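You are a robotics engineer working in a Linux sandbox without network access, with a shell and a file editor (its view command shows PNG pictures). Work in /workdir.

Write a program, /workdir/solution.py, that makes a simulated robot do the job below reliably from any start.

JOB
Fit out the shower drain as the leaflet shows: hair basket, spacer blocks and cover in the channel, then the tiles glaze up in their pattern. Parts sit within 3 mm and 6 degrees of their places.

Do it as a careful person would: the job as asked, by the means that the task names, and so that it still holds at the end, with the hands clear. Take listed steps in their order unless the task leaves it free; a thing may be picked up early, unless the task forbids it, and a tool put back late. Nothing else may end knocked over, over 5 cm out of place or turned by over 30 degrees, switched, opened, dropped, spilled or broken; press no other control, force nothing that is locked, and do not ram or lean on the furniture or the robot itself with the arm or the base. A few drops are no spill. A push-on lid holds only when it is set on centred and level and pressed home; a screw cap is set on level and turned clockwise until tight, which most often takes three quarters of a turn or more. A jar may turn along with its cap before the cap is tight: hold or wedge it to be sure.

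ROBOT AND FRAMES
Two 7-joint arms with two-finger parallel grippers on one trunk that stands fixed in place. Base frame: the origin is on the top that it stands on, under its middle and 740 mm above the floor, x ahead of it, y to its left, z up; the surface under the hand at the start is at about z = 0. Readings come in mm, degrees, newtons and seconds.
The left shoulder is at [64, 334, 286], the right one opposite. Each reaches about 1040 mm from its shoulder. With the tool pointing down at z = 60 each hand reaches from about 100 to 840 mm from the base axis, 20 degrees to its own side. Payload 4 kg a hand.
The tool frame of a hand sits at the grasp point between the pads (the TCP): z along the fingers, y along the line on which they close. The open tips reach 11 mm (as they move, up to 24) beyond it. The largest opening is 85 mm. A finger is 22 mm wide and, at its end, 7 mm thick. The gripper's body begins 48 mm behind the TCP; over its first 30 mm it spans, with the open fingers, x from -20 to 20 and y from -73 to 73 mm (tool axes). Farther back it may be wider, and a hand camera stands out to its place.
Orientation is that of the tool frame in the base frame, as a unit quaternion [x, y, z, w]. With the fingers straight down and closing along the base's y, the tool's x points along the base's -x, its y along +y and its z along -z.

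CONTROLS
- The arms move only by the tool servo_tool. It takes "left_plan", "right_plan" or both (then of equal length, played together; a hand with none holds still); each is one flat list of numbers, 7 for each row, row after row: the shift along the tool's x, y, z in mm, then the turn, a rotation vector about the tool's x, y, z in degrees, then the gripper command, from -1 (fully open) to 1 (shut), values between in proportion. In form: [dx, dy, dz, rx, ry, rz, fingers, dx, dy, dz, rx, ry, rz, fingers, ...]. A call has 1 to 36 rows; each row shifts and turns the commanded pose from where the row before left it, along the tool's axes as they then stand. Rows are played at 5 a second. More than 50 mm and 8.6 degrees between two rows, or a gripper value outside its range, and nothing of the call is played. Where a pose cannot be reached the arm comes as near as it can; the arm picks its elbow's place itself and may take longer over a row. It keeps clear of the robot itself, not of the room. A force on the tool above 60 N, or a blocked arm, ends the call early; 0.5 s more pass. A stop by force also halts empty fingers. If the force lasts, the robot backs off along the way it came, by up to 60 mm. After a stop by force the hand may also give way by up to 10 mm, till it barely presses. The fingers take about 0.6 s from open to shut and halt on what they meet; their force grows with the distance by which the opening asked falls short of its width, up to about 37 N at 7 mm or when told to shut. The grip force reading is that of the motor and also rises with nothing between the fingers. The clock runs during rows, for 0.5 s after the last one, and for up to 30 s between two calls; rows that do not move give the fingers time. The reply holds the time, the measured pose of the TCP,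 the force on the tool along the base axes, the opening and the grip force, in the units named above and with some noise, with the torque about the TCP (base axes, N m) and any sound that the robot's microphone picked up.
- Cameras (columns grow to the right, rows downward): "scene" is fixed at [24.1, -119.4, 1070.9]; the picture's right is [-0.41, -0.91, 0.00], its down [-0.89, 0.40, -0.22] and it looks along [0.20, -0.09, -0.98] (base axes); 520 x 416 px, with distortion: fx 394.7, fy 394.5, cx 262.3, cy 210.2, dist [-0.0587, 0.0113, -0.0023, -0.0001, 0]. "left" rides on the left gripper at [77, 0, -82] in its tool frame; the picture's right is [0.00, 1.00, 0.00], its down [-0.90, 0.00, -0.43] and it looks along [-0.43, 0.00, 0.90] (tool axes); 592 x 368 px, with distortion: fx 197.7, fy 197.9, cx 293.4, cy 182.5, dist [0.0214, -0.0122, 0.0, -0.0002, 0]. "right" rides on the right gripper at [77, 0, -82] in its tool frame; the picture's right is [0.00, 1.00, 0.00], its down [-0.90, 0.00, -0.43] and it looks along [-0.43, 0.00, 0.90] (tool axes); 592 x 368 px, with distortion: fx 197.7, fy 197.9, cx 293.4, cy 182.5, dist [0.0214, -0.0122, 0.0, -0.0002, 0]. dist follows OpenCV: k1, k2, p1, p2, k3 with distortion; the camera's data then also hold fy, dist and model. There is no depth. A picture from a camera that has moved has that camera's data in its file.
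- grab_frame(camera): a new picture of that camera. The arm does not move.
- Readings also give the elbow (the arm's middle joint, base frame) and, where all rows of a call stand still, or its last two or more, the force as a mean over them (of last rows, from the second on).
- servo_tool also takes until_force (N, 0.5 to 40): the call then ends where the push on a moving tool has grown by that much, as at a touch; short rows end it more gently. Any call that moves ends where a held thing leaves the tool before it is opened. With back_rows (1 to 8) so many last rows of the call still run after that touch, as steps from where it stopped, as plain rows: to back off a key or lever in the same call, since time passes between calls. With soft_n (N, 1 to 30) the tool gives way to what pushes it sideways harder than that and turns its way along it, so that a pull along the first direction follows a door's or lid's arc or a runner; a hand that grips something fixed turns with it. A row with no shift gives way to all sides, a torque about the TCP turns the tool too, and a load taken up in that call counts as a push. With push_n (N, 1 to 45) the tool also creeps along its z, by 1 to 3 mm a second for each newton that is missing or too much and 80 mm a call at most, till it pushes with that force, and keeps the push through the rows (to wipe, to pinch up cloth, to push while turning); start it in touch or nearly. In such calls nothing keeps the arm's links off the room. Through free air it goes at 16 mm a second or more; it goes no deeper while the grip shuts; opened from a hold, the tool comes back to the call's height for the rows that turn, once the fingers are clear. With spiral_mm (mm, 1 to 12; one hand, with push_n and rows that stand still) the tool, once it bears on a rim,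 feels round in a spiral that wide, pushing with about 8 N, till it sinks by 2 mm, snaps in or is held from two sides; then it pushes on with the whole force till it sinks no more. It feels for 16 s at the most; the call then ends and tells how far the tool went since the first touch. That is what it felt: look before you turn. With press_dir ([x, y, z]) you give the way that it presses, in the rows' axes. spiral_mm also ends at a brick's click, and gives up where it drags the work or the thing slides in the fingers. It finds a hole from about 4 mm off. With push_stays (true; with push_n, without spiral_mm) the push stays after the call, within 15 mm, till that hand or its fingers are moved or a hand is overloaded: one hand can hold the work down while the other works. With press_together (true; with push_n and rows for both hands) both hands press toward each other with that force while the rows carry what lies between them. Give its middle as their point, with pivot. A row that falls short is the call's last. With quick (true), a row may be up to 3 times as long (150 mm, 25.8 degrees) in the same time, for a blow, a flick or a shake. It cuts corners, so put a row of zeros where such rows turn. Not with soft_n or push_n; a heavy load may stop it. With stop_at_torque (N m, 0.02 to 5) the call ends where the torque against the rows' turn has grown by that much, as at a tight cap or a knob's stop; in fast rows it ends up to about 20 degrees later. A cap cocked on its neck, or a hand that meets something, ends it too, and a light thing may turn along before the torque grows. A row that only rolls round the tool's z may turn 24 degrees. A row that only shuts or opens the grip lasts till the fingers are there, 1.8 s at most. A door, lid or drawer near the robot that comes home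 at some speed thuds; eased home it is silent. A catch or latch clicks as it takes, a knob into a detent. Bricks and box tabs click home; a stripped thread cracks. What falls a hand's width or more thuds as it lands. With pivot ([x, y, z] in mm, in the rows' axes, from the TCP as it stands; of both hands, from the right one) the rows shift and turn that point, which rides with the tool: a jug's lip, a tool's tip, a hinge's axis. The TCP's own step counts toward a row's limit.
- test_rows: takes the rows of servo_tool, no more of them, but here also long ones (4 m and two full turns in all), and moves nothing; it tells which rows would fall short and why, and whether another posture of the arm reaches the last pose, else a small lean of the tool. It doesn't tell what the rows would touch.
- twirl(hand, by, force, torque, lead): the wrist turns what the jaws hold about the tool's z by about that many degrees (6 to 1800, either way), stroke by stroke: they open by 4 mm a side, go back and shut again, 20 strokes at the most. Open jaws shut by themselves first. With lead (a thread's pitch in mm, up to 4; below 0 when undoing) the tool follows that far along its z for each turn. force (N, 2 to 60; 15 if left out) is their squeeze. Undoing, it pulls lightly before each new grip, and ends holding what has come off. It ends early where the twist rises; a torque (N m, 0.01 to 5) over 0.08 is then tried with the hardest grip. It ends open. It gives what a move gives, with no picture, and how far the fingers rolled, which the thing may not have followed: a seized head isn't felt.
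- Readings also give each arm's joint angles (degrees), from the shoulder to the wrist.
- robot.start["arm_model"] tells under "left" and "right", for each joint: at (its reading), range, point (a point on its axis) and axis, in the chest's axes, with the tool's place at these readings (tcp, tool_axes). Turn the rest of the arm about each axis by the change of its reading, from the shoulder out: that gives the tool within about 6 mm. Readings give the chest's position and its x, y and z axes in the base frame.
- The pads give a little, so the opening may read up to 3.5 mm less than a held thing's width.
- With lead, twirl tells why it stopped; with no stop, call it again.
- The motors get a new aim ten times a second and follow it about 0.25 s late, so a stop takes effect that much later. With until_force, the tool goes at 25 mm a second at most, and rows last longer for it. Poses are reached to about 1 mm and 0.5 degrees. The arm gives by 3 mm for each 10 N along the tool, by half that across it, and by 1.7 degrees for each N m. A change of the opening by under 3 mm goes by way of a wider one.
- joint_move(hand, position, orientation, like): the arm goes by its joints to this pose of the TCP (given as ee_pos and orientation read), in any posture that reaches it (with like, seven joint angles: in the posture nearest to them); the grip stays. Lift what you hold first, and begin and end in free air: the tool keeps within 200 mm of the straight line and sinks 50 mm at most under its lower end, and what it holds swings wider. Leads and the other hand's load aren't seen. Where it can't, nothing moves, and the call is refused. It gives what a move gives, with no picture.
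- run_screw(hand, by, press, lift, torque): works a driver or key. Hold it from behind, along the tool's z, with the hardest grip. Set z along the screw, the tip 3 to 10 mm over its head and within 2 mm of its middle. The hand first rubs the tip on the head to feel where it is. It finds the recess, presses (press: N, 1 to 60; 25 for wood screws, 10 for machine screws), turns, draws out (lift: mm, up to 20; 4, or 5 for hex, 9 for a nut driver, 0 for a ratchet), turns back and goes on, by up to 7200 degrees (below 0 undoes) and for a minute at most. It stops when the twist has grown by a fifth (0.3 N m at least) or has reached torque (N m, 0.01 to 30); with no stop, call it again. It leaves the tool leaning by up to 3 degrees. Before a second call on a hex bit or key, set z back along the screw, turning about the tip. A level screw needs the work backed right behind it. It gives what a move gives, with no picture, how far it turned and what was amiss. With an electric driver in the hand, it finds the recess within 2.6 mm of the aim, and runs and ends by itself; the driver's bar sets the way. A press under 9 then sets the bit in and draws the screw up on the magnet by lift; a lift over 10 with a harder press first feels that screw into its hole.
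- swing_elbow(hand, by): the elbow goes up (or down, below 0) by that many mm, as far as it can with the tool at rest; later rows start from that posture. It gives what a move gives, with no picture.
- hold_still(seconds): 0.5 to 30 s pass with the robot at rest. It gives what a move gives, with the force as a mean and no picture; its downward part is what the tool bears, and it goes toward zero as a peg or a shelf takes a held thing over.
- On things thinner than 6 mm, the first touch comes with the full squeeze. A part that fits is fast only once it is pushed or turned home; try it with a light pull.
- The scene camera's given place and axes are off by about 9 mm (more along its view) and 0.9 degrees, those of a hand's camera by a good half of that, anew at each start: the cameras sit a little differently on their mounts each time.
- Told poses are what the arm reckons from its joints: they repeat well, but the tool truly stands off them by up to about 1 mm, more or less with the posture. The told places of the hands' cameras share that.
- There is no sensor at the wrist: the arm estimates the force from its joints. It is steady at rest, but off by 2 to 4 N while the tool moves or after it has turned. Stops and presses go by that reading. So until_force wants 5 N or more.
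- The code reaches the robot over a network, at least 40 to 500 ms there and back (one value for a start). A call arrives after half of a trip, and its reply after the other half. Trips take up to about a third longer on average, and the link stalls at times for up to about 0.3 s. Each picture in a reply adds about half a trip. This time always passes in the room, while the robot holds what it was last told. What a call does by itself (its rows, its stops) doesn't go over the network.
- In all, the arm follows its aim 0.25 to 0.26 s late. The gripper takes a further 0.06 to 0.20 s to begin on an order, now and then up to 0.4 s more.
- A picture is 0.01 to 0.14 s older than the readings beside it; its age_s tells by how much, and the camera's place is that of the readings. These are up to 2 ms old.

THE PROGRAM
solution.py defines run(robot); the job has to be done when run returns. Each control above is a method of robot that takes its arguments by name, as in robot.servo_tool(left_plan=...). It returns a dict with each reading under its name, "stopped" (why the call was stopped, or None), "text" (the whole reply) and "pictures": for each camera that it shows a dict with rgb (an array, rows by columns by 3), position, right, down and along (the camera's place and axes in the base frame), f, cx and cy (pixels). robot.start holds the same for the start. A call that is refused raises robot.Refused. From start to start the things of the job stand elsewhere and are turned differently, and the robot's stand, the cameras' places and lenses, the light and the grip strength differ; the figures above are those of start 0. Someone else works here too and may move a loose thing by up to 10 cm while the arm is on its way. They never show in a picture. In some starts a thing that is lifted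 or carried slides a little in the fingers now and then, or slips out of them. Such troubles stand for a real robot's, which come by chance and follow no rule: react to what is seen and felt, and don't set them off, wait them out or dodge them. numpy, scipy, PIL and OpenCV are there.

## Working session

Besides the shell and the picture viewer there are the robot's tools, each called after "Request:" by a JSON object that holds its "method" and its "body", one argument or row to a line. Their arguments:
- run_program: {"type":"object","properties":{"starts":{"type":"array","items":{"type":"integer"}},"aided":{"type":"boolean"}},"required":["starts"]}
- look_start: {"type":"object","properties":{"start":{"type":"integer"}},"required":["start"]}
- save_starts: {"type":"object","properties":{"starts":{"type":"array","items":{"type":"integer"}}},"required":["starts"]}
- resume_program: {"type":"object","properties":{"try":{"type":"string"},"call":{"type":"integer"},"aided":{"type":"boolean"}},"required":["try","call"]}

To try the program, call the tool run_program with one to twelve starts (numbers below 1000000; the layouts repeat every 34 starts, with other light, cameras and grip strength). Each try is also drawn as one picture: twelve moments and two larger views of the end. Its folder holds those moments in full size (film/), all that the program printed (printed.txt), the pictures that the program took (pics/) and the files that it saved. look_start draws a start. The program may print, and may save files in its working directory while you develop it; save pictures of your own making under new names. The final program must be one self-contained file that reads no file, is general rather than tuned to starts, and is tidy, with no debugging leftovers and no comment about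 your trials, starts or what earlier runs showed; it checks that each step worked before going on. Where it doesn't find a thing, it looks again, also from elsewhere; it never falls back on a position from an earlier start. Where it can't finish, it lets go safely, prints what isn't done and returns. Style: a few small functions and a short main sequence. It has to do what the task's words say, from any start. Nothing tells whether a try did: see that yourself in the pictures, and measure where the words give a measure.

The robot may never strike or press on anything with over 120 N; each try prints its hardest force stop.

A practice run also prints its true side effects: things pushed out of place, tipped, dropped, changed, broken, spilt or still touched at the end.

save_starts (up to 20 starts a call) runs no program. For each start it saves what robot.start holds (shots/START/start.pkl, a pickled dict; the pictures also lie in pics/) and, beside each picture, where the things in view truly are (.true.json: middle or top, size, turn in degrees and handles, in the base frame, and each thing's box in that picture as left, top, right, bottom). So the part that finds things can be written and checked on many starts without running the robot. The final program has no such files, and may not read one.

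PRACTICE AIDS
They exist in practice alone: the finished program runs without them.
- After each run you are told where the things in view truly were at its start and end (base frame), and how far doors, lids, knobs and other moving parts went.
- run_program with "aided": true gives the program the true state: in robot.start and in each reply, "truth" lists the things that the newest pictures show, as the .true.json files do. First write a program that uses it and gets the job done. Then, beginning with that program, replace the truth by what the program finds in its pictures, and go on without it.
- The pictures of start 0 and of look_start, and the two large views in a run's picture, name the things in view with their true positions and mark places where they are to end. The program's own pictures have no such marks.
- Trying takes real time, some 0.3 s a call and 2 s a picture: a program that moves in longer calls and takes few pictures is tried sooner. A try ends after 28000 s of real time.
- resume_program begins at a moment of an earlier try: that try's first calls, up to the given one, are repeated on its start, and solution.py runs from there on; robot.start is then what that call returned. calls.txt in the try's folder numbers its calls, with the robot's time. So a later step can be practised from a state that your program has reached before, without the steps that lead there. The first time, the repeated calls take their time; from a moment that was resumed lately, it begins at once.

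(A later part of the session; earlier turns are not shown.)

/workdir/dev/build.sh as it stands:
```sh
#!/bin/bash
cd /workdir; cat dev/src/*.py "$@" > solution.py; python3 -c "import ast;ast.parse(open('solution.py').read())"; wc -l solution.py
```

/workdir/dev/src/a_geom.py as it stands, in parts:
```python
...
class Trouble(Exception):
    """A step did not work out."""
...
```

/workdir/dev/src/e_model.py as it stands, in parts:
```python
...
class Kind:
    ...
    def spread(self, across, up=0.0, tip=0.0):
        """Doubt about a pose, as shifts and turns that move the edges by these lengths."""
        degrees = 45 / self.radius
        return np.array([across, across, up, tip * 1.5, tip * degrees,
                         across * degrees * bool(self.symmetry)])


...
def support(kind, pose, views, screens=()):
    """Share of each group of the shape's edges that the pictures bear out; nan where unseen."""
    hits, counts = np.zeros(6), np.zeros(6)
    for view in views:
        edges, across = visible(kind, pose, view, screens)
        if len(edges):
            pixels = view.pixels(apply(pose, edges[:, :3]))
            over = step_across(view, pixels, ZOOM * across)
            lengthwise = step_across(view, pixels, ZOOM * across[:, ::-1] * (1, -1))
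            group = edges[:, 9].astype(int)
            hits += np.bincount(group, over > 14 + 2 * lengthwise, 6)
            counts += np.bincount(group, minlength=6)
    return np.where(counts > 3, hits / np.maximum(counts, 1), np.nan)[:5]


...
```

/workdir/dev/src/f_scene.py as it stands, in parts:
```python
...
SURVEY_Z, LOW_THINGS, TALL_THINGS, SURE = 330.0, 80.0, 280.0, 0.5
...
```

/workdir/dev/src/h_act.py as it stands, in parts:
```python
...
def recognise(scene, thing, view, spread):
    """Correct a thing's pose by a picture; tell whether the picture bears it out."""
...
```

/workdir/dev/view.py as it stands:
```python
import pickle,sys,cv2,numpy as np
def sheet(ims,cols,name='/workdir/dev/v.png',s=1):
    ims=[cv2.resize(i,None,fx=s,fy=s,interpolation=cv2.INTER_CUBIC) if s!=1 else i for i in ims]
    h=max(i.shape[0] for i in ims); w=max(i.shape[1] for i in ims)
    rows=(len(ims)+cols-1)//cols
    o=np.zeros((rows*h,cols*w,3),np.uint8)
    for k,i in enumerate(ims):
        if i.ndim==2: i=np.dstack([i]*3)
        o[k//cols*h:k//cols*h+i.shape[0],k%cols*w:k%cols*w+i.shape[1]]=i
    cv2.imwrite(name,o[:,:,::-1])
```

```bash
cd /workdir && cat dev/src/h_act.py dev/tail_debug.py dev/load.py dev/t13.py dev/show.py
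```

```text
# ---------------------------------------------------------------- looking closely

def recognise(scene, thing, view, spread):
    """Correct a thing's pose by a picture; tell whether the picture bears it out."""
    screens = scene.solids(thing)
    for widen in (1, 2.5):
        pose = fit(thing.kind, thing.pose, [view], widen * spread, screens)
        if belief(thing.kind, pose, [view], screens, groups=1) > SURE:
            thing.pose = pose
            return True
    return False


def look_round(scene, centre, sides=3):
    """Take pictures of a place from several sides, one by one."""
    yaw, tilt, distance = np.reshape(np.meshgrid(np.arange(0, 360, 30), (0, -20, 20), (170, 250)), (3, -1))
    tools = shift(*centre) @ pointing_down(yaw, tilt) @ shift(-40, 0, -distance)
    solids = scene.tall() + [box(2000, 2000, -100, LOW_THINGS + 15)]
    costs = np.array([awkwardness(hand, tools[None], WIDE_OPEN, solids) for hand in SIDE])
    costs += abs(tilt) / 20 + distance / 200
    for _ in range(sides):
        hand, k = np.unravel_index(costs.argmin(), costs.shape)
        arm = scene.arms[list(SIDE)[hand]]
        if costs.min() < np.inf and scene.park(scene.arms[other(arm.hand)]):
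            arm.fingers(WIDE_OPEN)
            if scene.move(arm, tools[k]):
                yield scene.look(arm)
        costs[:, np.cos(np.radians(yaw - yaw[k])) > 0.4] += 100
        costs[1 - hand] += 1


def find_again(scene, part):
    """Search for a part round its last known place, and then over the whole table."""
    x, y = part.pose[:2, 3]
    kind, channel = part.kind, scene.every(CHANNEL)[0]
    on_channel = np.ravel(np.sort(channel.points[:, :2], 0)[[0, -1]].T) + (-40, 40, -40, 40)

    def search(views, area):
        for place, z in [(area, 0)] + [(on_channel, z) for z in (FLOOR_Z, RIM_Z + 2, RIM_Z + 11)]:
            for spread in (kind.spread(2), kind.spread(3, 3, 3)):
                for thing in candidates(scene, kind, views, place, spread, z, most=8 if z else 16):
                    if thing.colour == part.colour and stands_free(scene, thing):
                        part.pose = thing.pose
                        return True
        return False

    scene.things.remove(part)
    try:
        views = []
        for view in look_round(scene, (x, y, 0), 4):
            views.append(view)
            if len(views) > 1 and search(views, (x - 280, x + 280, y - 280, y + 280)):
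                return
        if not search(overview(scene, flat(0, 0)), REACH):
            raise Trouble(f'the {part.name} is nowhere to be seen')
    finally:
        scene.things.append(part)


# ---------------------------------------------------------------- handling the parts

NUDGES = [(0, 0), (0, 0), (0.9, 0), (-0.9, 0), (0, 0.9), (0, -0.9)]
ENTRY = {BASKET: 34, SPACER: 10, COVER: 2, TILE: 5}


def holding(arm, way):
    return way.width - 5 < arm.opening < way.width + 4


def withdraw(arm, way):
    """Lift the hand clear of all that lies about."""
    tips = arm.tool @ shift(z=tip_reach(arm.opening))
    arm.slide(way.lift(max(HOVER_Z + 6 - tips[2, 3], 1)) @ arm.tool, 15)


def approach(scene, arm, part, way):
    """Come down to just over a part, and look at it twice on the way."""
    arm.fingers(way.width and way.width + PLAY)
    scene.travel(arm, way.lift(headroom(part.pose)) @ part.pose @ way.hold)
    for height in (22, 9):
        if not recognise(scene, part, scene.look(arm), part.kind.spread(2)):
            raise Trouble(f'the {part.name} is not where it was')
        if not arm.steer(way.lift(height) @ part.pose @ way.hold, 5, until_force=10):
            raise Trouble(f'the way down to the {part.name} is blocked')


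def drag(scene, arm, part, way):
    """Press on a part with the shut fingers and slide it along the table."""
    step = way.goal @ inv(part.pose)
    approach(scene, arm, part, way)
    arm.steer(way.lift(-3) @ part.pose @ way.hold, 2, until_force=5)
    arm.slide(step @ arm.tool, 4, push_n=7, press_dir=(-arm.tool[2, :3]).tolist())
    part.pose = step @ part.pose
    withdraw(arm, way)
    if not recognise(scene, part, scene.look(arm), part.kind.spread(4)):
        raise Trouble(f'the {part.name} did not follow the fingers')


def pick_up(scene, arm, part, way):
    """Grip a part and lift it; gives its pose in the tool's frame."""
    approach(scene, arm, part, way)
    if not arm.steer(part.pose @ way.hold, 3, until_force=7):
        raise Trouble(f'the fingers do not get round the {part.name}')
    arm.fingers(way.width - 10)
    in_hand = inv(arm.tool) @ part.pose
    if holding(arm, way):
        withdraw(arm, way)
    else:
        arm.fingers(way.width + PLAY)
    if not holding(arm, way):
        raise Trouble(f'the {part.name} is not in the fingers')
    return in_hand


def line_up(scene, arm, part, way, in_hand, base):
    """Measure the held part and its base in one picture; gives its pose in the tool's frame."""
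    part.pose = arm.tool @ in_hand
    if not holding(arm, way):
        raise Trouble(f'the {part.name} slipped out')
    view = scene.look(arm)
    if not recognise(scene, part, view, part.kind.spread(1.5, 0.7, 0.7)):
        raise Trouble(f'the {part.name} has shifted in the fingers')
    if way.final:
        recognise(scene, base, view, base.kind.spread(1.5, 0.7))
    return inv(arm.tool) @ part.pose


def put_down(scene, arm, part, way, in_hand, base):
    """Bring a held part over its place and lower it till it sits."""
    seat, entry = inv(base.pose) @ way.goal, ENTRY[part.kind] if way.final else 0

    def over(height, nudge=(0, 0)):
        return shift(z=height) @ base.pose @ seat @ shift(*nudge) @ inv(in_hand)

    part.pose = arm.tool @ in_hand
    arrived = scene.move(arm, over(headroom(way.goal)), part)
    in_hand = line_up(scene, arm, part, way, in_hand, base)
    if not (arrived and arm.steer(over(entry + 12), 5, until_force=10)):
        raise Trouble(f'the way to the place of the {part.name} is blocked')
    for nudge in NUDGES if way.final else NUDGES[:1]:
        in_hand = line_up(scene, arm, part, way, in_hand, base)
        for height in (entry + 5, entry + 2):
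            arm.steer(over(height, nudge), 2)
        arm.steer(over(-2, nudge), 1.3, until_force=5)
        part.pose = arm.tool @ in_hand
        if holding(arm, way) and arm.tool[2, 3] - over(0)[2, 3] < (1.8 if way.final else 5):
            return
        arm.slide(shift(z=8) @ arm.tool, 4)
    raise Trouble(f'the {part.name} does not go down into its place')


def let_go(scene, arm, part, way):
    """Open the fingers a little and see how the part lies."""
    arm.slide(arm.tool)
    arm.fingers(way.width + 8)
    arm.slide(shift(z=25) @ arm.tool, 6)
    return scene.look(arm)


def carry_over(scene, arm, part, way, base):
    """Take a part to the way's goal; if it will not go there, put it back."""
    in_hand = pick_up(scene, arm, part, way)
    origin = part.pose
    try:
        put_down(scene, arm, part, way, in_hand, base)
    except Trouble:
        if holding(arm, way):
            withdraw(arm, way)
            part.pose = arm.tool @ in_hand
            scene.move(arm, shift(z=headroom(origin)) @ origin @ inv(in_hand), part)
            arm.slide(shift(z=origin[2, 3] - 2 - (arm.tool @ in_hand)[2, 3]) @ arm.tool, 4, until_force=6)
            part.pose = arm.tool @ in_hand
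            let_go(scene, arm, part, way)
        raise
    view = let_go(scene, arm, part, way)
    if not recognise(scene, part, view, part.kind.spread(1.5, 0.7, 0.7)):
        raise Trouble(f'the {part.name} is not seen where it was put')
    if way.final:
        recognise(scene, base, view, base.kind.spread(0.7, 0.5))


# ---------------------------------------------------------------- the job

def leaflet_steps(scene):
    """Each part in the leaflet's order, with what it goes on and its pose on that."""
    channel, cover = scene.every(CHANNEL)[0], scene.every(COVER)[0]
    steps = [(scene.every(BASKET)[0], channel, shift(z=BASKET_Z))]
    steps += [(spacer, channel, flat(side * PIN_X, 0, FLOOR_Z, 90))
              for spacer, side in zip(scene.every(SPACER), (1, -1))]
    steps += [(cover, channel, shift(z=FLOOR_Z + SPACER.level))]
    steps += [(tile, cover, shift(side * (rank + 0.5) * CELL_PITCH, 0, CELL_FLOOR))
              for rank, colour in enumerate(GLAZES)
              for tile, side in zip(scene.every(TILE, colour), (1, -1))]
    return steps


def seated(part, base, seat):
    error = inv(base.pose @ seat) @ part.pose
    period = part.kind.symmetry or 1
    twist = abs((yaw_of(error) + period / 2) % period - period / 2)
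    return (np.linalg.norm(error[:2, 3]) < (1.5 if part.kind is COVER else 2.3) and abs(error[2, 3]) < 2.2
            and twist < 4 and error[2, 2] > np.cos(np.radians(4)))


def fit_in(scene, part, base, seat):
    """Bring a part to its seat, whatever it takes in grips, drags and fresh looks."""
    doubt = 0
    for _ in range(10):
        if seated(part, base, seat):
            return
        way = plan(scene, part, base.pose @ seat, doubt)
        arm = scene.arms[way.hand]
        try:
            if way.width:
                carry_over(scene, arm, part, way, base)
            else:
                drag(scene, arm, part, way)
            withdraw(arm, way)
        except Trouble:
            doubt += 1
            withdraw(arm, way)
            find_again(scene, part)
    raise Trouble(f'the {part.name} does not sit in its place')


def run(robot):
    scene = Scene(robot)
    try:
        survey(scene)
        for step in leaflet_steps(scene):
            fit_in(scene, *step)
    except Trouble as trouble:
        print(f'Not finished: {trouble}.')
    for arm in scene.arms.values():
        scene.park(arm)


# ================================================================ dev hooks
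import pickle, time, traceback
np.set_printoptions(precision=2, suppress=True, linewidth=200)
LOG = []; STATE = {}
def P6(T): return '(%.1f %.1f %.1f | %.1f)' % (*T[:3, 3], yaw_of(T))
def T_(): return '%6.1f' % STATE['scene'].shared['t']
_Scene_init = Scene.__init__
def _init(self, robot): _Scene_init(self, robot); STATE['scene'] = self
Scene.__init__ = _init
_View_init = View.__init__
def _vinit(self, arm, picture, blockers):
    _View_init(self, arm, picture, blockers); sc = STATE['scene']; self.number = len(LOG)
    LOG.append(dict(hand=arm.hand, pic=picture, shared={k: v for k, v in sc.shared.items() if k not in ('pictures', 'truth', 'text')}, mount=arm.mount.copy(),
                    things=[(t.kind.name, t.colour, t.pose.copy()) for t in sc.things], fits=[]))
View.__init__ = _vinit
_recognise = recognise
def recognise(scene, thing, view, *a, **k):
    before = thing.pose.copy(); ok = _recognise(scene, thing, view, *a, **k)
    s = support(thing.kind, thing.pose, [view], scene.solids(thing))
    print(T_(), ' v%d' % view.number, thing.name, ok, P6(thing.pose), 'd', to_steps(inv(before) @ thing.pose), s)
    LOG[view.number]['fits'].append((thing.kind.name, before, thing.pose.copy(), ok, a, [(t.kind.name, t.pose.copy()) for t in scene.things if t is not thing]))
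    return ok
_call = Arm.call
def _acall(self, control, aim, **arguments):
    ok = _call(self, control, aim, **arguments); sh = self.shared
    if 'position' not in arguments or not ok:
        print(T_(), '   ', self.hand[0], 'ok ' if ok else 'NO ', self.tool[:3, 3], 'miss', self.tool[:3, 3] - aim[:3, 3], 'op %.1f' % self.opening, 'F', self.reading('wrist_force'), (sh['stopped'] or '')[:90], 'G' if 'until_force' in arguments else '')
    return ok
Arm.call = _acall
_plan = plan
def plan(scene, part, target, doubt):
    c = _plan(scene, part, target, doubt)
    print(T_(), 'PLAN', part.name, P6(part.pose), '->', P6(c.goal), c.hand, 'tilt %.0f lean %.0f cost %.1f' % (np.degrees(np.arcsin(-c.hold[2, 0])), np.degrees(np.arccos(min(1,-c.hold[2, 2]))), c.cost), getattr(c, 'width', ''), getattr(c, 'final', ''), 'doubt', doubt)
    return c
_survey = survey
def survey(scene):
    _survey(scene)
    for a in scene.arms.values(): print('mount', a.hand, a.mount)
    for t in scene.things: print('found', t.name, P6(t.pose))
_Trouble_init = Trouble.__init__
def _tinit(self, *a): _Trouble_init(self, *a); print(T_(), 'TROUBLE', *a)
Trouble.__init__ = _tinit
_seated = seated
def seated(part, base, seat):
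    ok = _seated(part, base, seat); e = inv(base.pose @ seat) @ part.pose
    if np.linalg.norm(e[:3, 3]) < 20: print(T_(), 'SEAT', part.name, ok, e[:3, 3], 'yaw %.1f tip %.1f' % ((yaw_of(e) + 45) % 90 - 45, np.degrees(np.arccos(min(1, e[2, 2])))))
    return ok
_find_again = find_again
def find_again(scene, part):
    _find_again(scene, part); print(T_(), 'FOUND', part.name, P6(part.pose), part.pose[2, :3])
import builtins, io
LINES = []
def print(*a):
    f = io.StringIO(); builtins.print(*a, file=f); LINES.append(f.getvalue())
_run = run
def run(robot):
    try: _run(robot)
    except Exception: print('CRASH', traceback.format_exc()[-900:])
    finally:
        pickle.dump(LOG, open('full.pkl', 'wb'))
        sc = STATE['scene']
        if sc.every(CHANNEL): print('channel', P6(sc.every(CHANNEL)[0].pose), 'views', len(LOG), 't', T_())
        open('dbg.txt', 'w').write(''.join(LINES))
        builtins.print(''.join(l for l in LINES if any(k in l for k in ('TROUBLE', 'CRASH', 'Not fin', 'FOUND', 'views')))[-900:])
import pickle,sys,glob,json,time
sys.path.insert(0,'/workdir/dev')
from view import sheet
exec(''.join(open(f).read() for f in sorted(glob.glob('/workdir/dev/src/*.py'))))
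def truth_of(i):
    th={}
    for c in ('scene','left','right'):
        for t in json.load(open(f'/workdir/shots/{i%34}/pics/000_{c}.true.json'))['things']: th[(t['name'],tuple(t['centre']))]=t
    return list(th.values())
def load_survey(path):
    log=pickle.load(open(path,'rb')); shared=dict(log[0][2]); arms={h:Arm(None,h,shared) for h in SIDE}; V=[]
    for h,pic,sh,tr in log:
        shared.update(sh)
        V.append(View(arms[h],pic,POST+arm_solids(h,arms[h].joints)[:2]+arm_solids(other(h),arms[other(h)].joints)))
    return arms,V
def draw(view,items,crop=None,mask=True,screens=()):
    im=view.rgb.copy()
    if mask: im[view.open==0]=im[view.open==0]//2+np.uint8([60,0,60])
    for kind,pose in items:
        e,_=visible(kind,pose,view,screens)
        if len(e):
            for p in view.pixels(apply(pose,e[:,:3])): cv2.circle(im,(int(p[0]*16),int(p[1]*16)),10,(255,0,0) if kind is not SPACER else (0,0,255),-1,cv2.LINE_AA,4)
    return im[::-1,::-1]
np.set_printoptions(precision=2,suppress=True,linewidth=200)
def survey_of(st):
    import os
    arms,V=load_survey(sorted(glob.glob(f'/workdir/runs/*_start{st}/log.pkl'))[-1]); f=f'/workdir/dev/mount{st}.pkl'
    if not os.path.exists(f):
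        for h in SIDE: calibrate(arms[h],[v for v in V if v.arm.hand==h])
        pickle.dump({h:arms[h].mount for h in SIDE},open(f,'wb'))
    m=pickle.load(open(f,'rb'))
    for h in SIDE: arms[h].mount=m[h]
    for v in V: v.uncover([])
    return arms,V
KINDS={k.name:k for k in (TILE,SPACER,BASKET,COVER,CHANNEL,LEAFLET)}
def load_full(run):
    log=pickle.load(open(f'/workdir/runs/{run}/full.pkl','rb')); shared=dict(log[0]['shared']); arms={h:Arm(None,h,shared) for h in SIDE}; V=[]
    for e in log:
        shared.update(e['shared']); h=e['hand']
        v=View(arms[h],e['pic'],POST+arm_solids(h,arms[h].joints)[:2]+arm_solids(other(h),arms[other(h)].joints)); v.entry=e; V.append(v)
        arms[h].mount=e['mount']
    for v in V: v.uncover([s for k,c,p in v.entry['things'] if k=='leaflet' for s in Thing(LEAFLET,p).solids])
    return arms,V
def show_fits(v,crop=None):
    im=v.rgb.copy(); im[v.open==0]=im[v.open==0]//2+np.uint8([40,0,40])
    for name,before,after,ok,a,others in v.entry['fits']:
        sc=[s for k,p in others for s in Thing(KINDS[k],p).solids]
        e,_=visible(KINDS[name],after,v,sc)
        if len(e):
            for p in v.pixels(apply(after,e[:,:3])): cv2.circle(im,(int(p[0]*16),int(p[1]*16)),14,(255,0,0) if ok else (255,0,255),-1,cv2.LINE_AA,4)
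    im=np.ascontiguousarray(im[::-1,::-1]); 
    return im if crop is None else im[crop[0]:crop[1],crop[2]:crop[3]]
exec(open('/workdir/dev/load.py').read())
arms,V=load_full(sys.argv[1])
for k in map(int,sys.argv[2:]):
    v=V[k]; F=[]
    for name,before,after,ok,a,others in v.entry['fits']:
        K=KINDS[name]; sc=[s for k_,p in others for s in Thing(KINDS[k_],p).solids]
        p=fit(K,before,[v],K.spread(1.5,.7,.7*(name!='channel')),sc); print(k,name,to_steps(inv(before)@p),support(K,p,[v],sc),belief(K,p,[v],sc,1))
        F.append((name,before,p,True,a,others))
    v.entry['fits']=F
sheet([show_fits(V[int(k)],(120,736,312,872)) for k in sys.argv[2:]],3,s=.85)
exec(open('/workdir/dev/load.py').read())
arms,V=load_full(sys.argv[1]); ims=[]
full='f' in sys.argv[2:]
for k in [a for a in sys.argv[2:] if a!='f']:
    im=np.ascontiguousarray(show_fits(V[int(k)],None if full else (120,736,312,872))); cv2.putText(im,k,(5,30),0,1,(0,255,255),2); ims.append(im)
sheet(ims,2 if full else 3,s=0.62 if full else 0.85)
```

```bash
cd /workdir && python3 - <<'E'
import re
p='dev/src/e_model.py'; s=open(p).read()
s=s.replace("""    return np.where(counts > 3, hits / np.maximum(counts, 1), np.nan)[:5]
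""","""    return np.where(counts > 3, (hits + 4) / (counts + 6), np.nan)[:5]
""")
open(p,'w').write(s)
p='dev/src/h_act.py'; s=open(p).read()
s=s.replace("def recognise(scene, thing, view, spread):","def recognise(scene, thing, view, spread, sure=SURE):")
s=s.replace("screens, groups=1) > SURE:","screens, groups=1) > sure:")
s=s.replace("if not recognise(scene, part, view, part.kind.spread(1.5, 0.7, 0.7)):\n        raise Trouble(f'the {part.name} has shifted","if not recognise(scene, part, view, part.kind.spread(1.5, 0.7, 0.7), 0.8 * SURE):\n        raise Trouble(f'the {part.name} has shifted")
open(p,'w').write(s)
E
dev/build.sh dev/tail_debug.py
```

```text
1263 solution.py
```

Request:
{"method": "run_program", "body": {
  "starts": [8,19,17,32]
}}

```text
start 8: the program ran to its end; ended at 1131 s after 573 calls; force stops 0; side effects: none; picture: runs/009_start8/film.png
truly, at the start (base frame, mm): hair basket middle [59.0, -104.0, 23.0], turned 168.0 degrees; spacer block middle [145.0, -90.0, 7.0], turned -159.0 degrees; spacer block middle [179.0, -173.0, 7.0], turned -58.0 degrees; drain cover middle [404.0, -401.0, 4.0], turned -92.0 degrees; blue mosaic tile middle [253.0, -101.0, 6.0], turned -49.0 degrees; white mosaic tile middle [191.0, -369.0, 6.0], turned -26.0 degrees; green mosaic tile middle [341.0, -86.0, 6.0], turned 164.0 degrees; green mosaic tile middle [395.0, -162.0, 6.0], turned -87.0 degrees; white mosaic tile middle [486.0, -51.0, 6.0], turned -4.0 degrees; blue mosaic tile middle [287.0, 48.0, 6.0], turned -161.0 degrees; drain leaflet middle [579.0, -348.0, 133.0], turned -94.0 degrees; furred jet nozzle middle [340.0, 112.0, 18.0], turned -90.0 degrees; chrome trim ring middle [425.0, 147.0, 17.0], turned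 -90.0 degrees; white jet nozzle middle [260.0, 112.0, 18.0], turned -90.0 degrees; jet leaflet middle [594.0, 237.0, 133.0], turned -90.0 degrees; retainer nut middle [410.0, 237.0, 11.0], turned -90.0 degrees
truly, at the end (base frame, mm): spacer block middle [295.0, -272.0, 53.0], turned -90.0 degrees; drain cover middle [292.0, -381.0, 64.0], turned 91.0 degrees; blue mosaic tile middle [294.0, -502.0, 71.0], turned -179.0 degrees; white mosaic tile middle [294.0, -454.0, 70.0], turned -89.0 degrees; green mosaic tile middle [292.0, -356.0, 70.0], turned 90.0 degrees; green mosaic tile middle [292.0, -404.0, 71.0], turned -180.0 degrees; white mosaic tile middle [291.0, -310.0, 71.0], turned 0.0 degrees; blue mosaic tile middle [287.0, 48.0, 6.0], turned -161.0 degrees; retainer nut middle [410.0, 237.0, 11.0], turned -90.0 degrees; seat ring middle [410.0, 307.0, 5.0], turned -90.0 degrees; red scrap tray middle [290.0, 389.0, 13.0], turned -90.0 degrees; jet leaflet middle [594.0, 237.0, 133.0], turned -90.0 degrees; chrome trim ring middle [425.0, 147.0, 17.0], turned -90.0 degrees; furred jet nozzle middle [340.0, 112.0, 18.0], turned -90.0 degrees; white jet nozzle middle [260.0, 112.0, 18.0], turned -90.0 degrees
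) [-0.08  0.05  1.  ]
 927.8 TROUBLE the blue tile is not in the fingers
 945.9 FOUND blue tile (293.6 -502.9 77.4 | 0.3) [-0.02 -0.02  1.  ]
 960.0 TROUBLE the blue tile is not in the fingers
 975.2 FOUND blue tile (293.9 -502.7 74.6 | -0.0) [0.03 0.04 1.  ]
 998.8 TROUBLE the blue tile is not in the fingers
1017.1 FOUND blue tile (294.1 -502.0 74.9 | 0.6) [-0.04  0.05  1.  ]
1036.2 TROUBLE the blue tile is not in the fingers
1050.7 FOUND blue tile (293.4 -503.0 77.2 | 0.3) [-0.03 -0.02  1.  ]
1065.0 TROUBLE the blue tile is not where it was
1082.0 FOUND blue tile (294.3 -502.1 74.8 | -0.2) [0.05 0.03 1.  ]
1105.7 TROUBLE the blue tile is not in the fingers
1124.3 FOUND blue tile (294.0 -502.3 75.3 | 0.8) [-0.07  0.03  1.  ]
1124.3 TROUBLE the blue tile does not sit in its place
Not finished: the blue tile does not sit in its place.
channel (291.5 -383.3 2.4 | -89.9) views 136 t 1131.1

start 19: the program ran to its end; ended at 989 s after 513 calls; force stops 0; side effects: none; picture: runs/009_start19/film.png
truly, at the start (base frame, mm): hair basket middle [95.0, -108.0, 23.0], turned -164.0 degrees; spacer block middle [172.0, -290.0, 7.0], turned -149.0 degrees; spacer block middle [439.0, -73.0, 7.0], turned -143.0 degrees; drain cover middle [418.0, -435.0, 4.0], turned 77.0 degrees; blue mosaic tile middle [310.0, 40.0, 6.0], turned 115.0 degrees; white mosaic tile middle [424.0, 35.0, 6.0], turned 128.0 degrees; green mosaic tile middle [407.0, -192.0, 6.0], turned 23.0 degrees; green mosaic tile middle [139.0, 67.0, 6.0], turned 82.0 degrees; white mosaic tile middle [207.0, -163.0, 6.0], turned 74.0 degrees; blue mosaic tile middle [330.0, -70.0, 6.0], turned -131.0 degrees; jet leaflet middle [594.0, 237.0, 133.0], turned -90.0 degrees;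 chrome trim ring middle [425.0, 147.0, 17.0], turned -90.0 degrees; drain leaflet middle [592.0, -318.0, 133.0], turned -90.0 degrees; furred jet nozzle middle [340.0, 112.0, 18.0], turned -90.0 degrees; retainer nut middle [410.0, 237.0, 11.0], turned -90.0 degrees; white jet nozzle middle [260.0, 112.0, 18.0], turned -90.0 degrees
truly, at the end (base frame, mm): spacer block middle [295.0, -494.0, 53.0], turned 90.0 degrees; spacer block middle [295.0, -272.0, 53.0], turned -90.0 degrees; drain cover middle [295.0, -383.0, 64.0], turned -90.0 degrees; blue mosaic tile middle [310.0, 40.0, 6.0], turned 115.0 degrees; white mosaic tile middle [295.0, -312.0, 71.0], turned 90.0 degrees; green mosaic tile middle [294.0, -409.0, 71.0], turned -90.0 degrees; green mosaic tile middle [296.0, -360.0, 70.0], turned -90.0 degrees; white mosaic tile middle [295.0, -458.0, 71.0], turned -90.0 degrees; blue mosaic tile middle [305.0, -512.0, 74.0], turned -89.0 degrees; retainer nut middle [410.0, 237.0, 11.0], turned -90.0 degrees; seat ring middle [410.0, 307.0, 5.0], turned -90.0 degrees; red scrap tray middle [290.0, 389.0, 13.0], turned -90.0 degrees; jet leaflet middle [594.0, 237.0, 133.0], turned -90.0 degrees; chrome trim ring middle [425.0, 147.0, 17.0], turned -90.0 degrees; furred jet nozzle middle [340.0, 112.0, 18.0], turned -90.0 degrees; white jet nozzle middle [260.0, 112.0, 18.0], turned -90.0 degrees
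 it was
 778.5 FOUND blue tile (307.2 -512.9 72.5 | 0.1) [0.04 0.06 1.  ]
 786.8 TROUBLE the blue tile is not where it was
 801.1 FOUND blue tile (306.4 -513.7 73.0 | -0.2) [0. 0. 1.]
 817.2 TROUBLE the blue tile is not where it was
 834.9 FOUND blue tile (306.7 -513.5 73.0 | 0.1) [0. 0. 1.]
 847.6 TROUBLE the blue tile is not where it was
 861.5 FOUND blue tile (306.8 -512.6 71.9 | 0.1) [0.03 0.09 1.  ]
 877.7 TROUBLE the blue tile is not where it was
 894.9 FOUND blue tile (306.7 -513.4 73.0 | 0.3) [0. 0. 1.]
 911.0 TROUBLE the blue tile is not where it was
 928.9 FOUND blue tile (306.6 -513.6 73.0 | 0.2) [0. 0. 1.]
 944.9 TROUBLE the blue tile is not where it was
 977.9 FOUND blue tile (306.3 -513.5 73.0 | 0.3) [0. 0. 1.]
 977.9 TROUBLE the blue tile does not sit in its place
Not finished: the blue tile does not sit in its place.
channel (293.9 -381.9 -0.0 | -90.0) views 116 t  989.0

start 17: the program ran to its end; ended at 1107 s after 518 calls; force stops 0; side effects: none; picture: runs/009_start17/film.png
truly, at the start (base frame, mm): hair basket middle [69.0, -71.0, 23.0], turned -61.0 degrees; spacer block middle [391.0, 57.0, 7.0], turned 116.0 degrees; spacer block middle [126.0, -187.0, 7.0], turned -35.0 degrees; drain cover middle [383.0, -369.0, 4.0], turned -84.0 degrees; blue mosaic tile middle [429.0, -84.0, 6.0], turned -121.0 degrees; white mosaic tile middle [255.0, -25.0, 6.0], turned 67.0 degrees; green mosaic tile middle [314.0, -131.0, 6.0], turned -32.0 degrees; green mosaic tile middle [143.0, -105.0, 6.0], turned -168.0 degrees; white mosaic tile middle [461.0, -247.0, 6.0], turned -179.0 degrees; blue mosaic tile middle [509.0, -30.0, 6.0], turned -176.0 degrees; chrome trim ring middle [425.0, 147.0, 17.0], turned -90.0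 degrees; drain leaflet middle [594.0, -293.0, 133.0], turned -90.0 degrees; furred jet nozzle middle [340.0, 112.0, 18.0], turned -90.0 degrees; tall trim bell middle [370.0, -905.0, 18.0], turned -90.0 degrees; jet leaflet middle [594.0, 237.0, 133.0], turned -90.0 degrees; red cartridge middle [520.0, -920.0, 35.0], turned -90.0 degrees
truly, at the end (base frame, mm): spacer block middle [295.0, -273.0, 53.0], turned 90.0 degrees; spacer block middle [294.0, -494.0, 53.0], turned -90.0 degrees; drain cover middle [298.0, -386.0, 64.0], turned -90.0 degrees; blue mosaic tile middle [429.0, -84.0, 6.0], turned -121.0 degrees; white mosaic tile middle [255.0, -25.0, 6.0], turned 67.0 degrees; green mosaic tile middle [298.0, -362.0, 70.0], turned 0.0 degrees; green mosaic tile middle [299.0, -412.0, 70.0], turned 91.0 degrees; white mosaic tile middle [461.0, -247.0, 6.0], turned -179.0 degrees; blue mosaic tile middle [509.0, -30.0, 6.0], turned -176.0 degrees; retainer nut middle [410.0, 237.0, 11.0], turned -90.0 degrees; seat ring middle [410.0, 307.0, 5.0], turned -90.0 degrees; red scrap tray middle [290.0, 389.0, 13.0], turned -90.0 degrees; jet leaflet middle [594.0, 237.0, 133.0], turned -90.0 degrees; chrome trim ring middle [425.0, 147.0, 17.0], turned -90.0 degrees; furred jet nozzle middle [340.0, 112.0, 18.0], turned -90.0 degrees; white jet nozzle middle [260.0, 112.0, 18.0], turned -90.0 degrees
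OUND green tile (301.7 -412.2 73.0 | 0.1) [0. 0. 1.]
 729.7 TROUBLE the green tile is not where it was
 749.1 FOUND green tile (298.2 -364.8 73.0 | -0.4) [0. 0. 1.]
 763.9 TROUBLE the green tile is not where it was
 887.4 FOUND green tile (298.5 -357.5 73.0 | -0.2) [0. 0. 1.]
 926.3 TROUBLE the green tile is not in the fingers
 970.4 FOUND green tile (299.9 -359.0 73.0 | 0.8) [0. 0. 1.]
 985.2 TROUBLE the green tile is not where it was
 999.1 FOUND green tile (299.5 -364.7 74.0 | 0.1) [ 0.02 -0.03  1.  ]
1021.2 TROUBLE the green tile is not in the fingers
1063.4 FOUND green tile (300.1 -359.1 73.0 | 0.5) [0. 0. 1.]
1076.1 TROUBLE the green tile is not where it was
1092.0 FOUND green tile (303.6 -358.6 73.0 | 0.2) [0. 0. 1.]
1092.0 TROUBLE the green tile does not sit in its place
Not finished: the green tile does not sit in its place.
channel (297.9 -384.8 0.1 | -90.0) views 122 t 1106.8

start 32: the program ran to its end; ended at 527 s after 246 calls; force stops 0; side effects: none; picture: runs/009_start32/film.png
truly, at the start (base frame, mm): hair basket middle [401.0, 41.0, 23.0], turned -48.0 degrees; spacer block middle [321.0, -58.0, 7.0], turned -158.0 degrees; spacer block middle [180.0, -234.0, 7.0], turned 85.0 degrees; drain cover middle [423.0, -380.0, 4.0], turned -88.0 degrees; blue mosaic tile middle [398.0, -63.0, 6.0], turned 84.0 degrees; white mosaic tile middle [318.0, 26.0, 6.0], turned -167.0 degrees; green mosaic tile middle [436.0, -131.0, 6.0], turned -87.0 degrees; green mosaic tile middle [206.0, -435.0, 6.0], turned -56.0 degrees; white mosaic tile middle [121.0, -53.0, 6.0], turned -76.0 degrees; blue mosaic tile middle [345.0, -150.0, 6.0], turned 35.0 degrees; drain leaflet middle [579.0, -300.0, 133.0], turned -89.0 degrees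; chrome trim ring middle [425.0, 147.0, 17.0], turned -90.0 degrees; jet leaflet middle [594.0, 237.0, 133.0], turned -90.0 degrees; furred jet nozzle middle [340.0, 112.0, 18.0], turned -90.0 degrees; retainer nut middle [410.0, 237.0, 11.0], turned -90.0 degrees; white jet nozzle middle [260.0, 112.0, 18.0], turned -90.0 degrees
truly, at the end (base frame, mm): spacer block middle [294.0, -272.0, 53.0], turned -90.0 degrees; spacer block middle [295.0, -494.0, 53.0], turned -90.0 degrees; drain cover middle [295.0, -382.0, 64.0], turned -90.0 degrees; blue mosaic tile middle [398.0, -63.0, 6.0], turned 84.0 degrees; white mosaic tile middle [318.0, 26.0, 6.0], turned -167.0 degrees; green mosaic tile middle [295.0, -406.0, 70.0], turned 1.0 degrees; green mosaic tile middle [206.0, -435.0, 6.0], turned -56.0 degrees; white mosaic tile middle [121.0, -53.0, 6.0], turned -76.0 degrees; blue mosaic tile middle [345.0, -150.0, 6.0], turned 35.0 degrees; retainer nut middle [410.0, 237.0, 11.0], turned -90.0 degrees; seat ring middle [410.0, 307.0, 5.0], turned -90.0 degrees; red scrap tray middle [290.0, 389.0, 13.0], turned -90.0 degrees; jet leaflet middle [594.0, 237.0, 133.0], turned -90.0 degrees; chrome trim ring middle [425.0, 147.0, 17.0], turned -90.0 degrees; furred jet nozzle middle [340.0, 112.0, 18.0], turned -90.0 degrees; white jet nozzle middle [260.0, 112.0, 18.0], turned -90.0 degrees
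 399.5 TROUBLE the green tile is not where it was
 506.1 TROUBLE the green tile is nowhere to be seen
Not finished: the green tile is nowhere to be seen.
channel (294.1 -381.2 1.1 | -90.0) views 64 t  527.4
```

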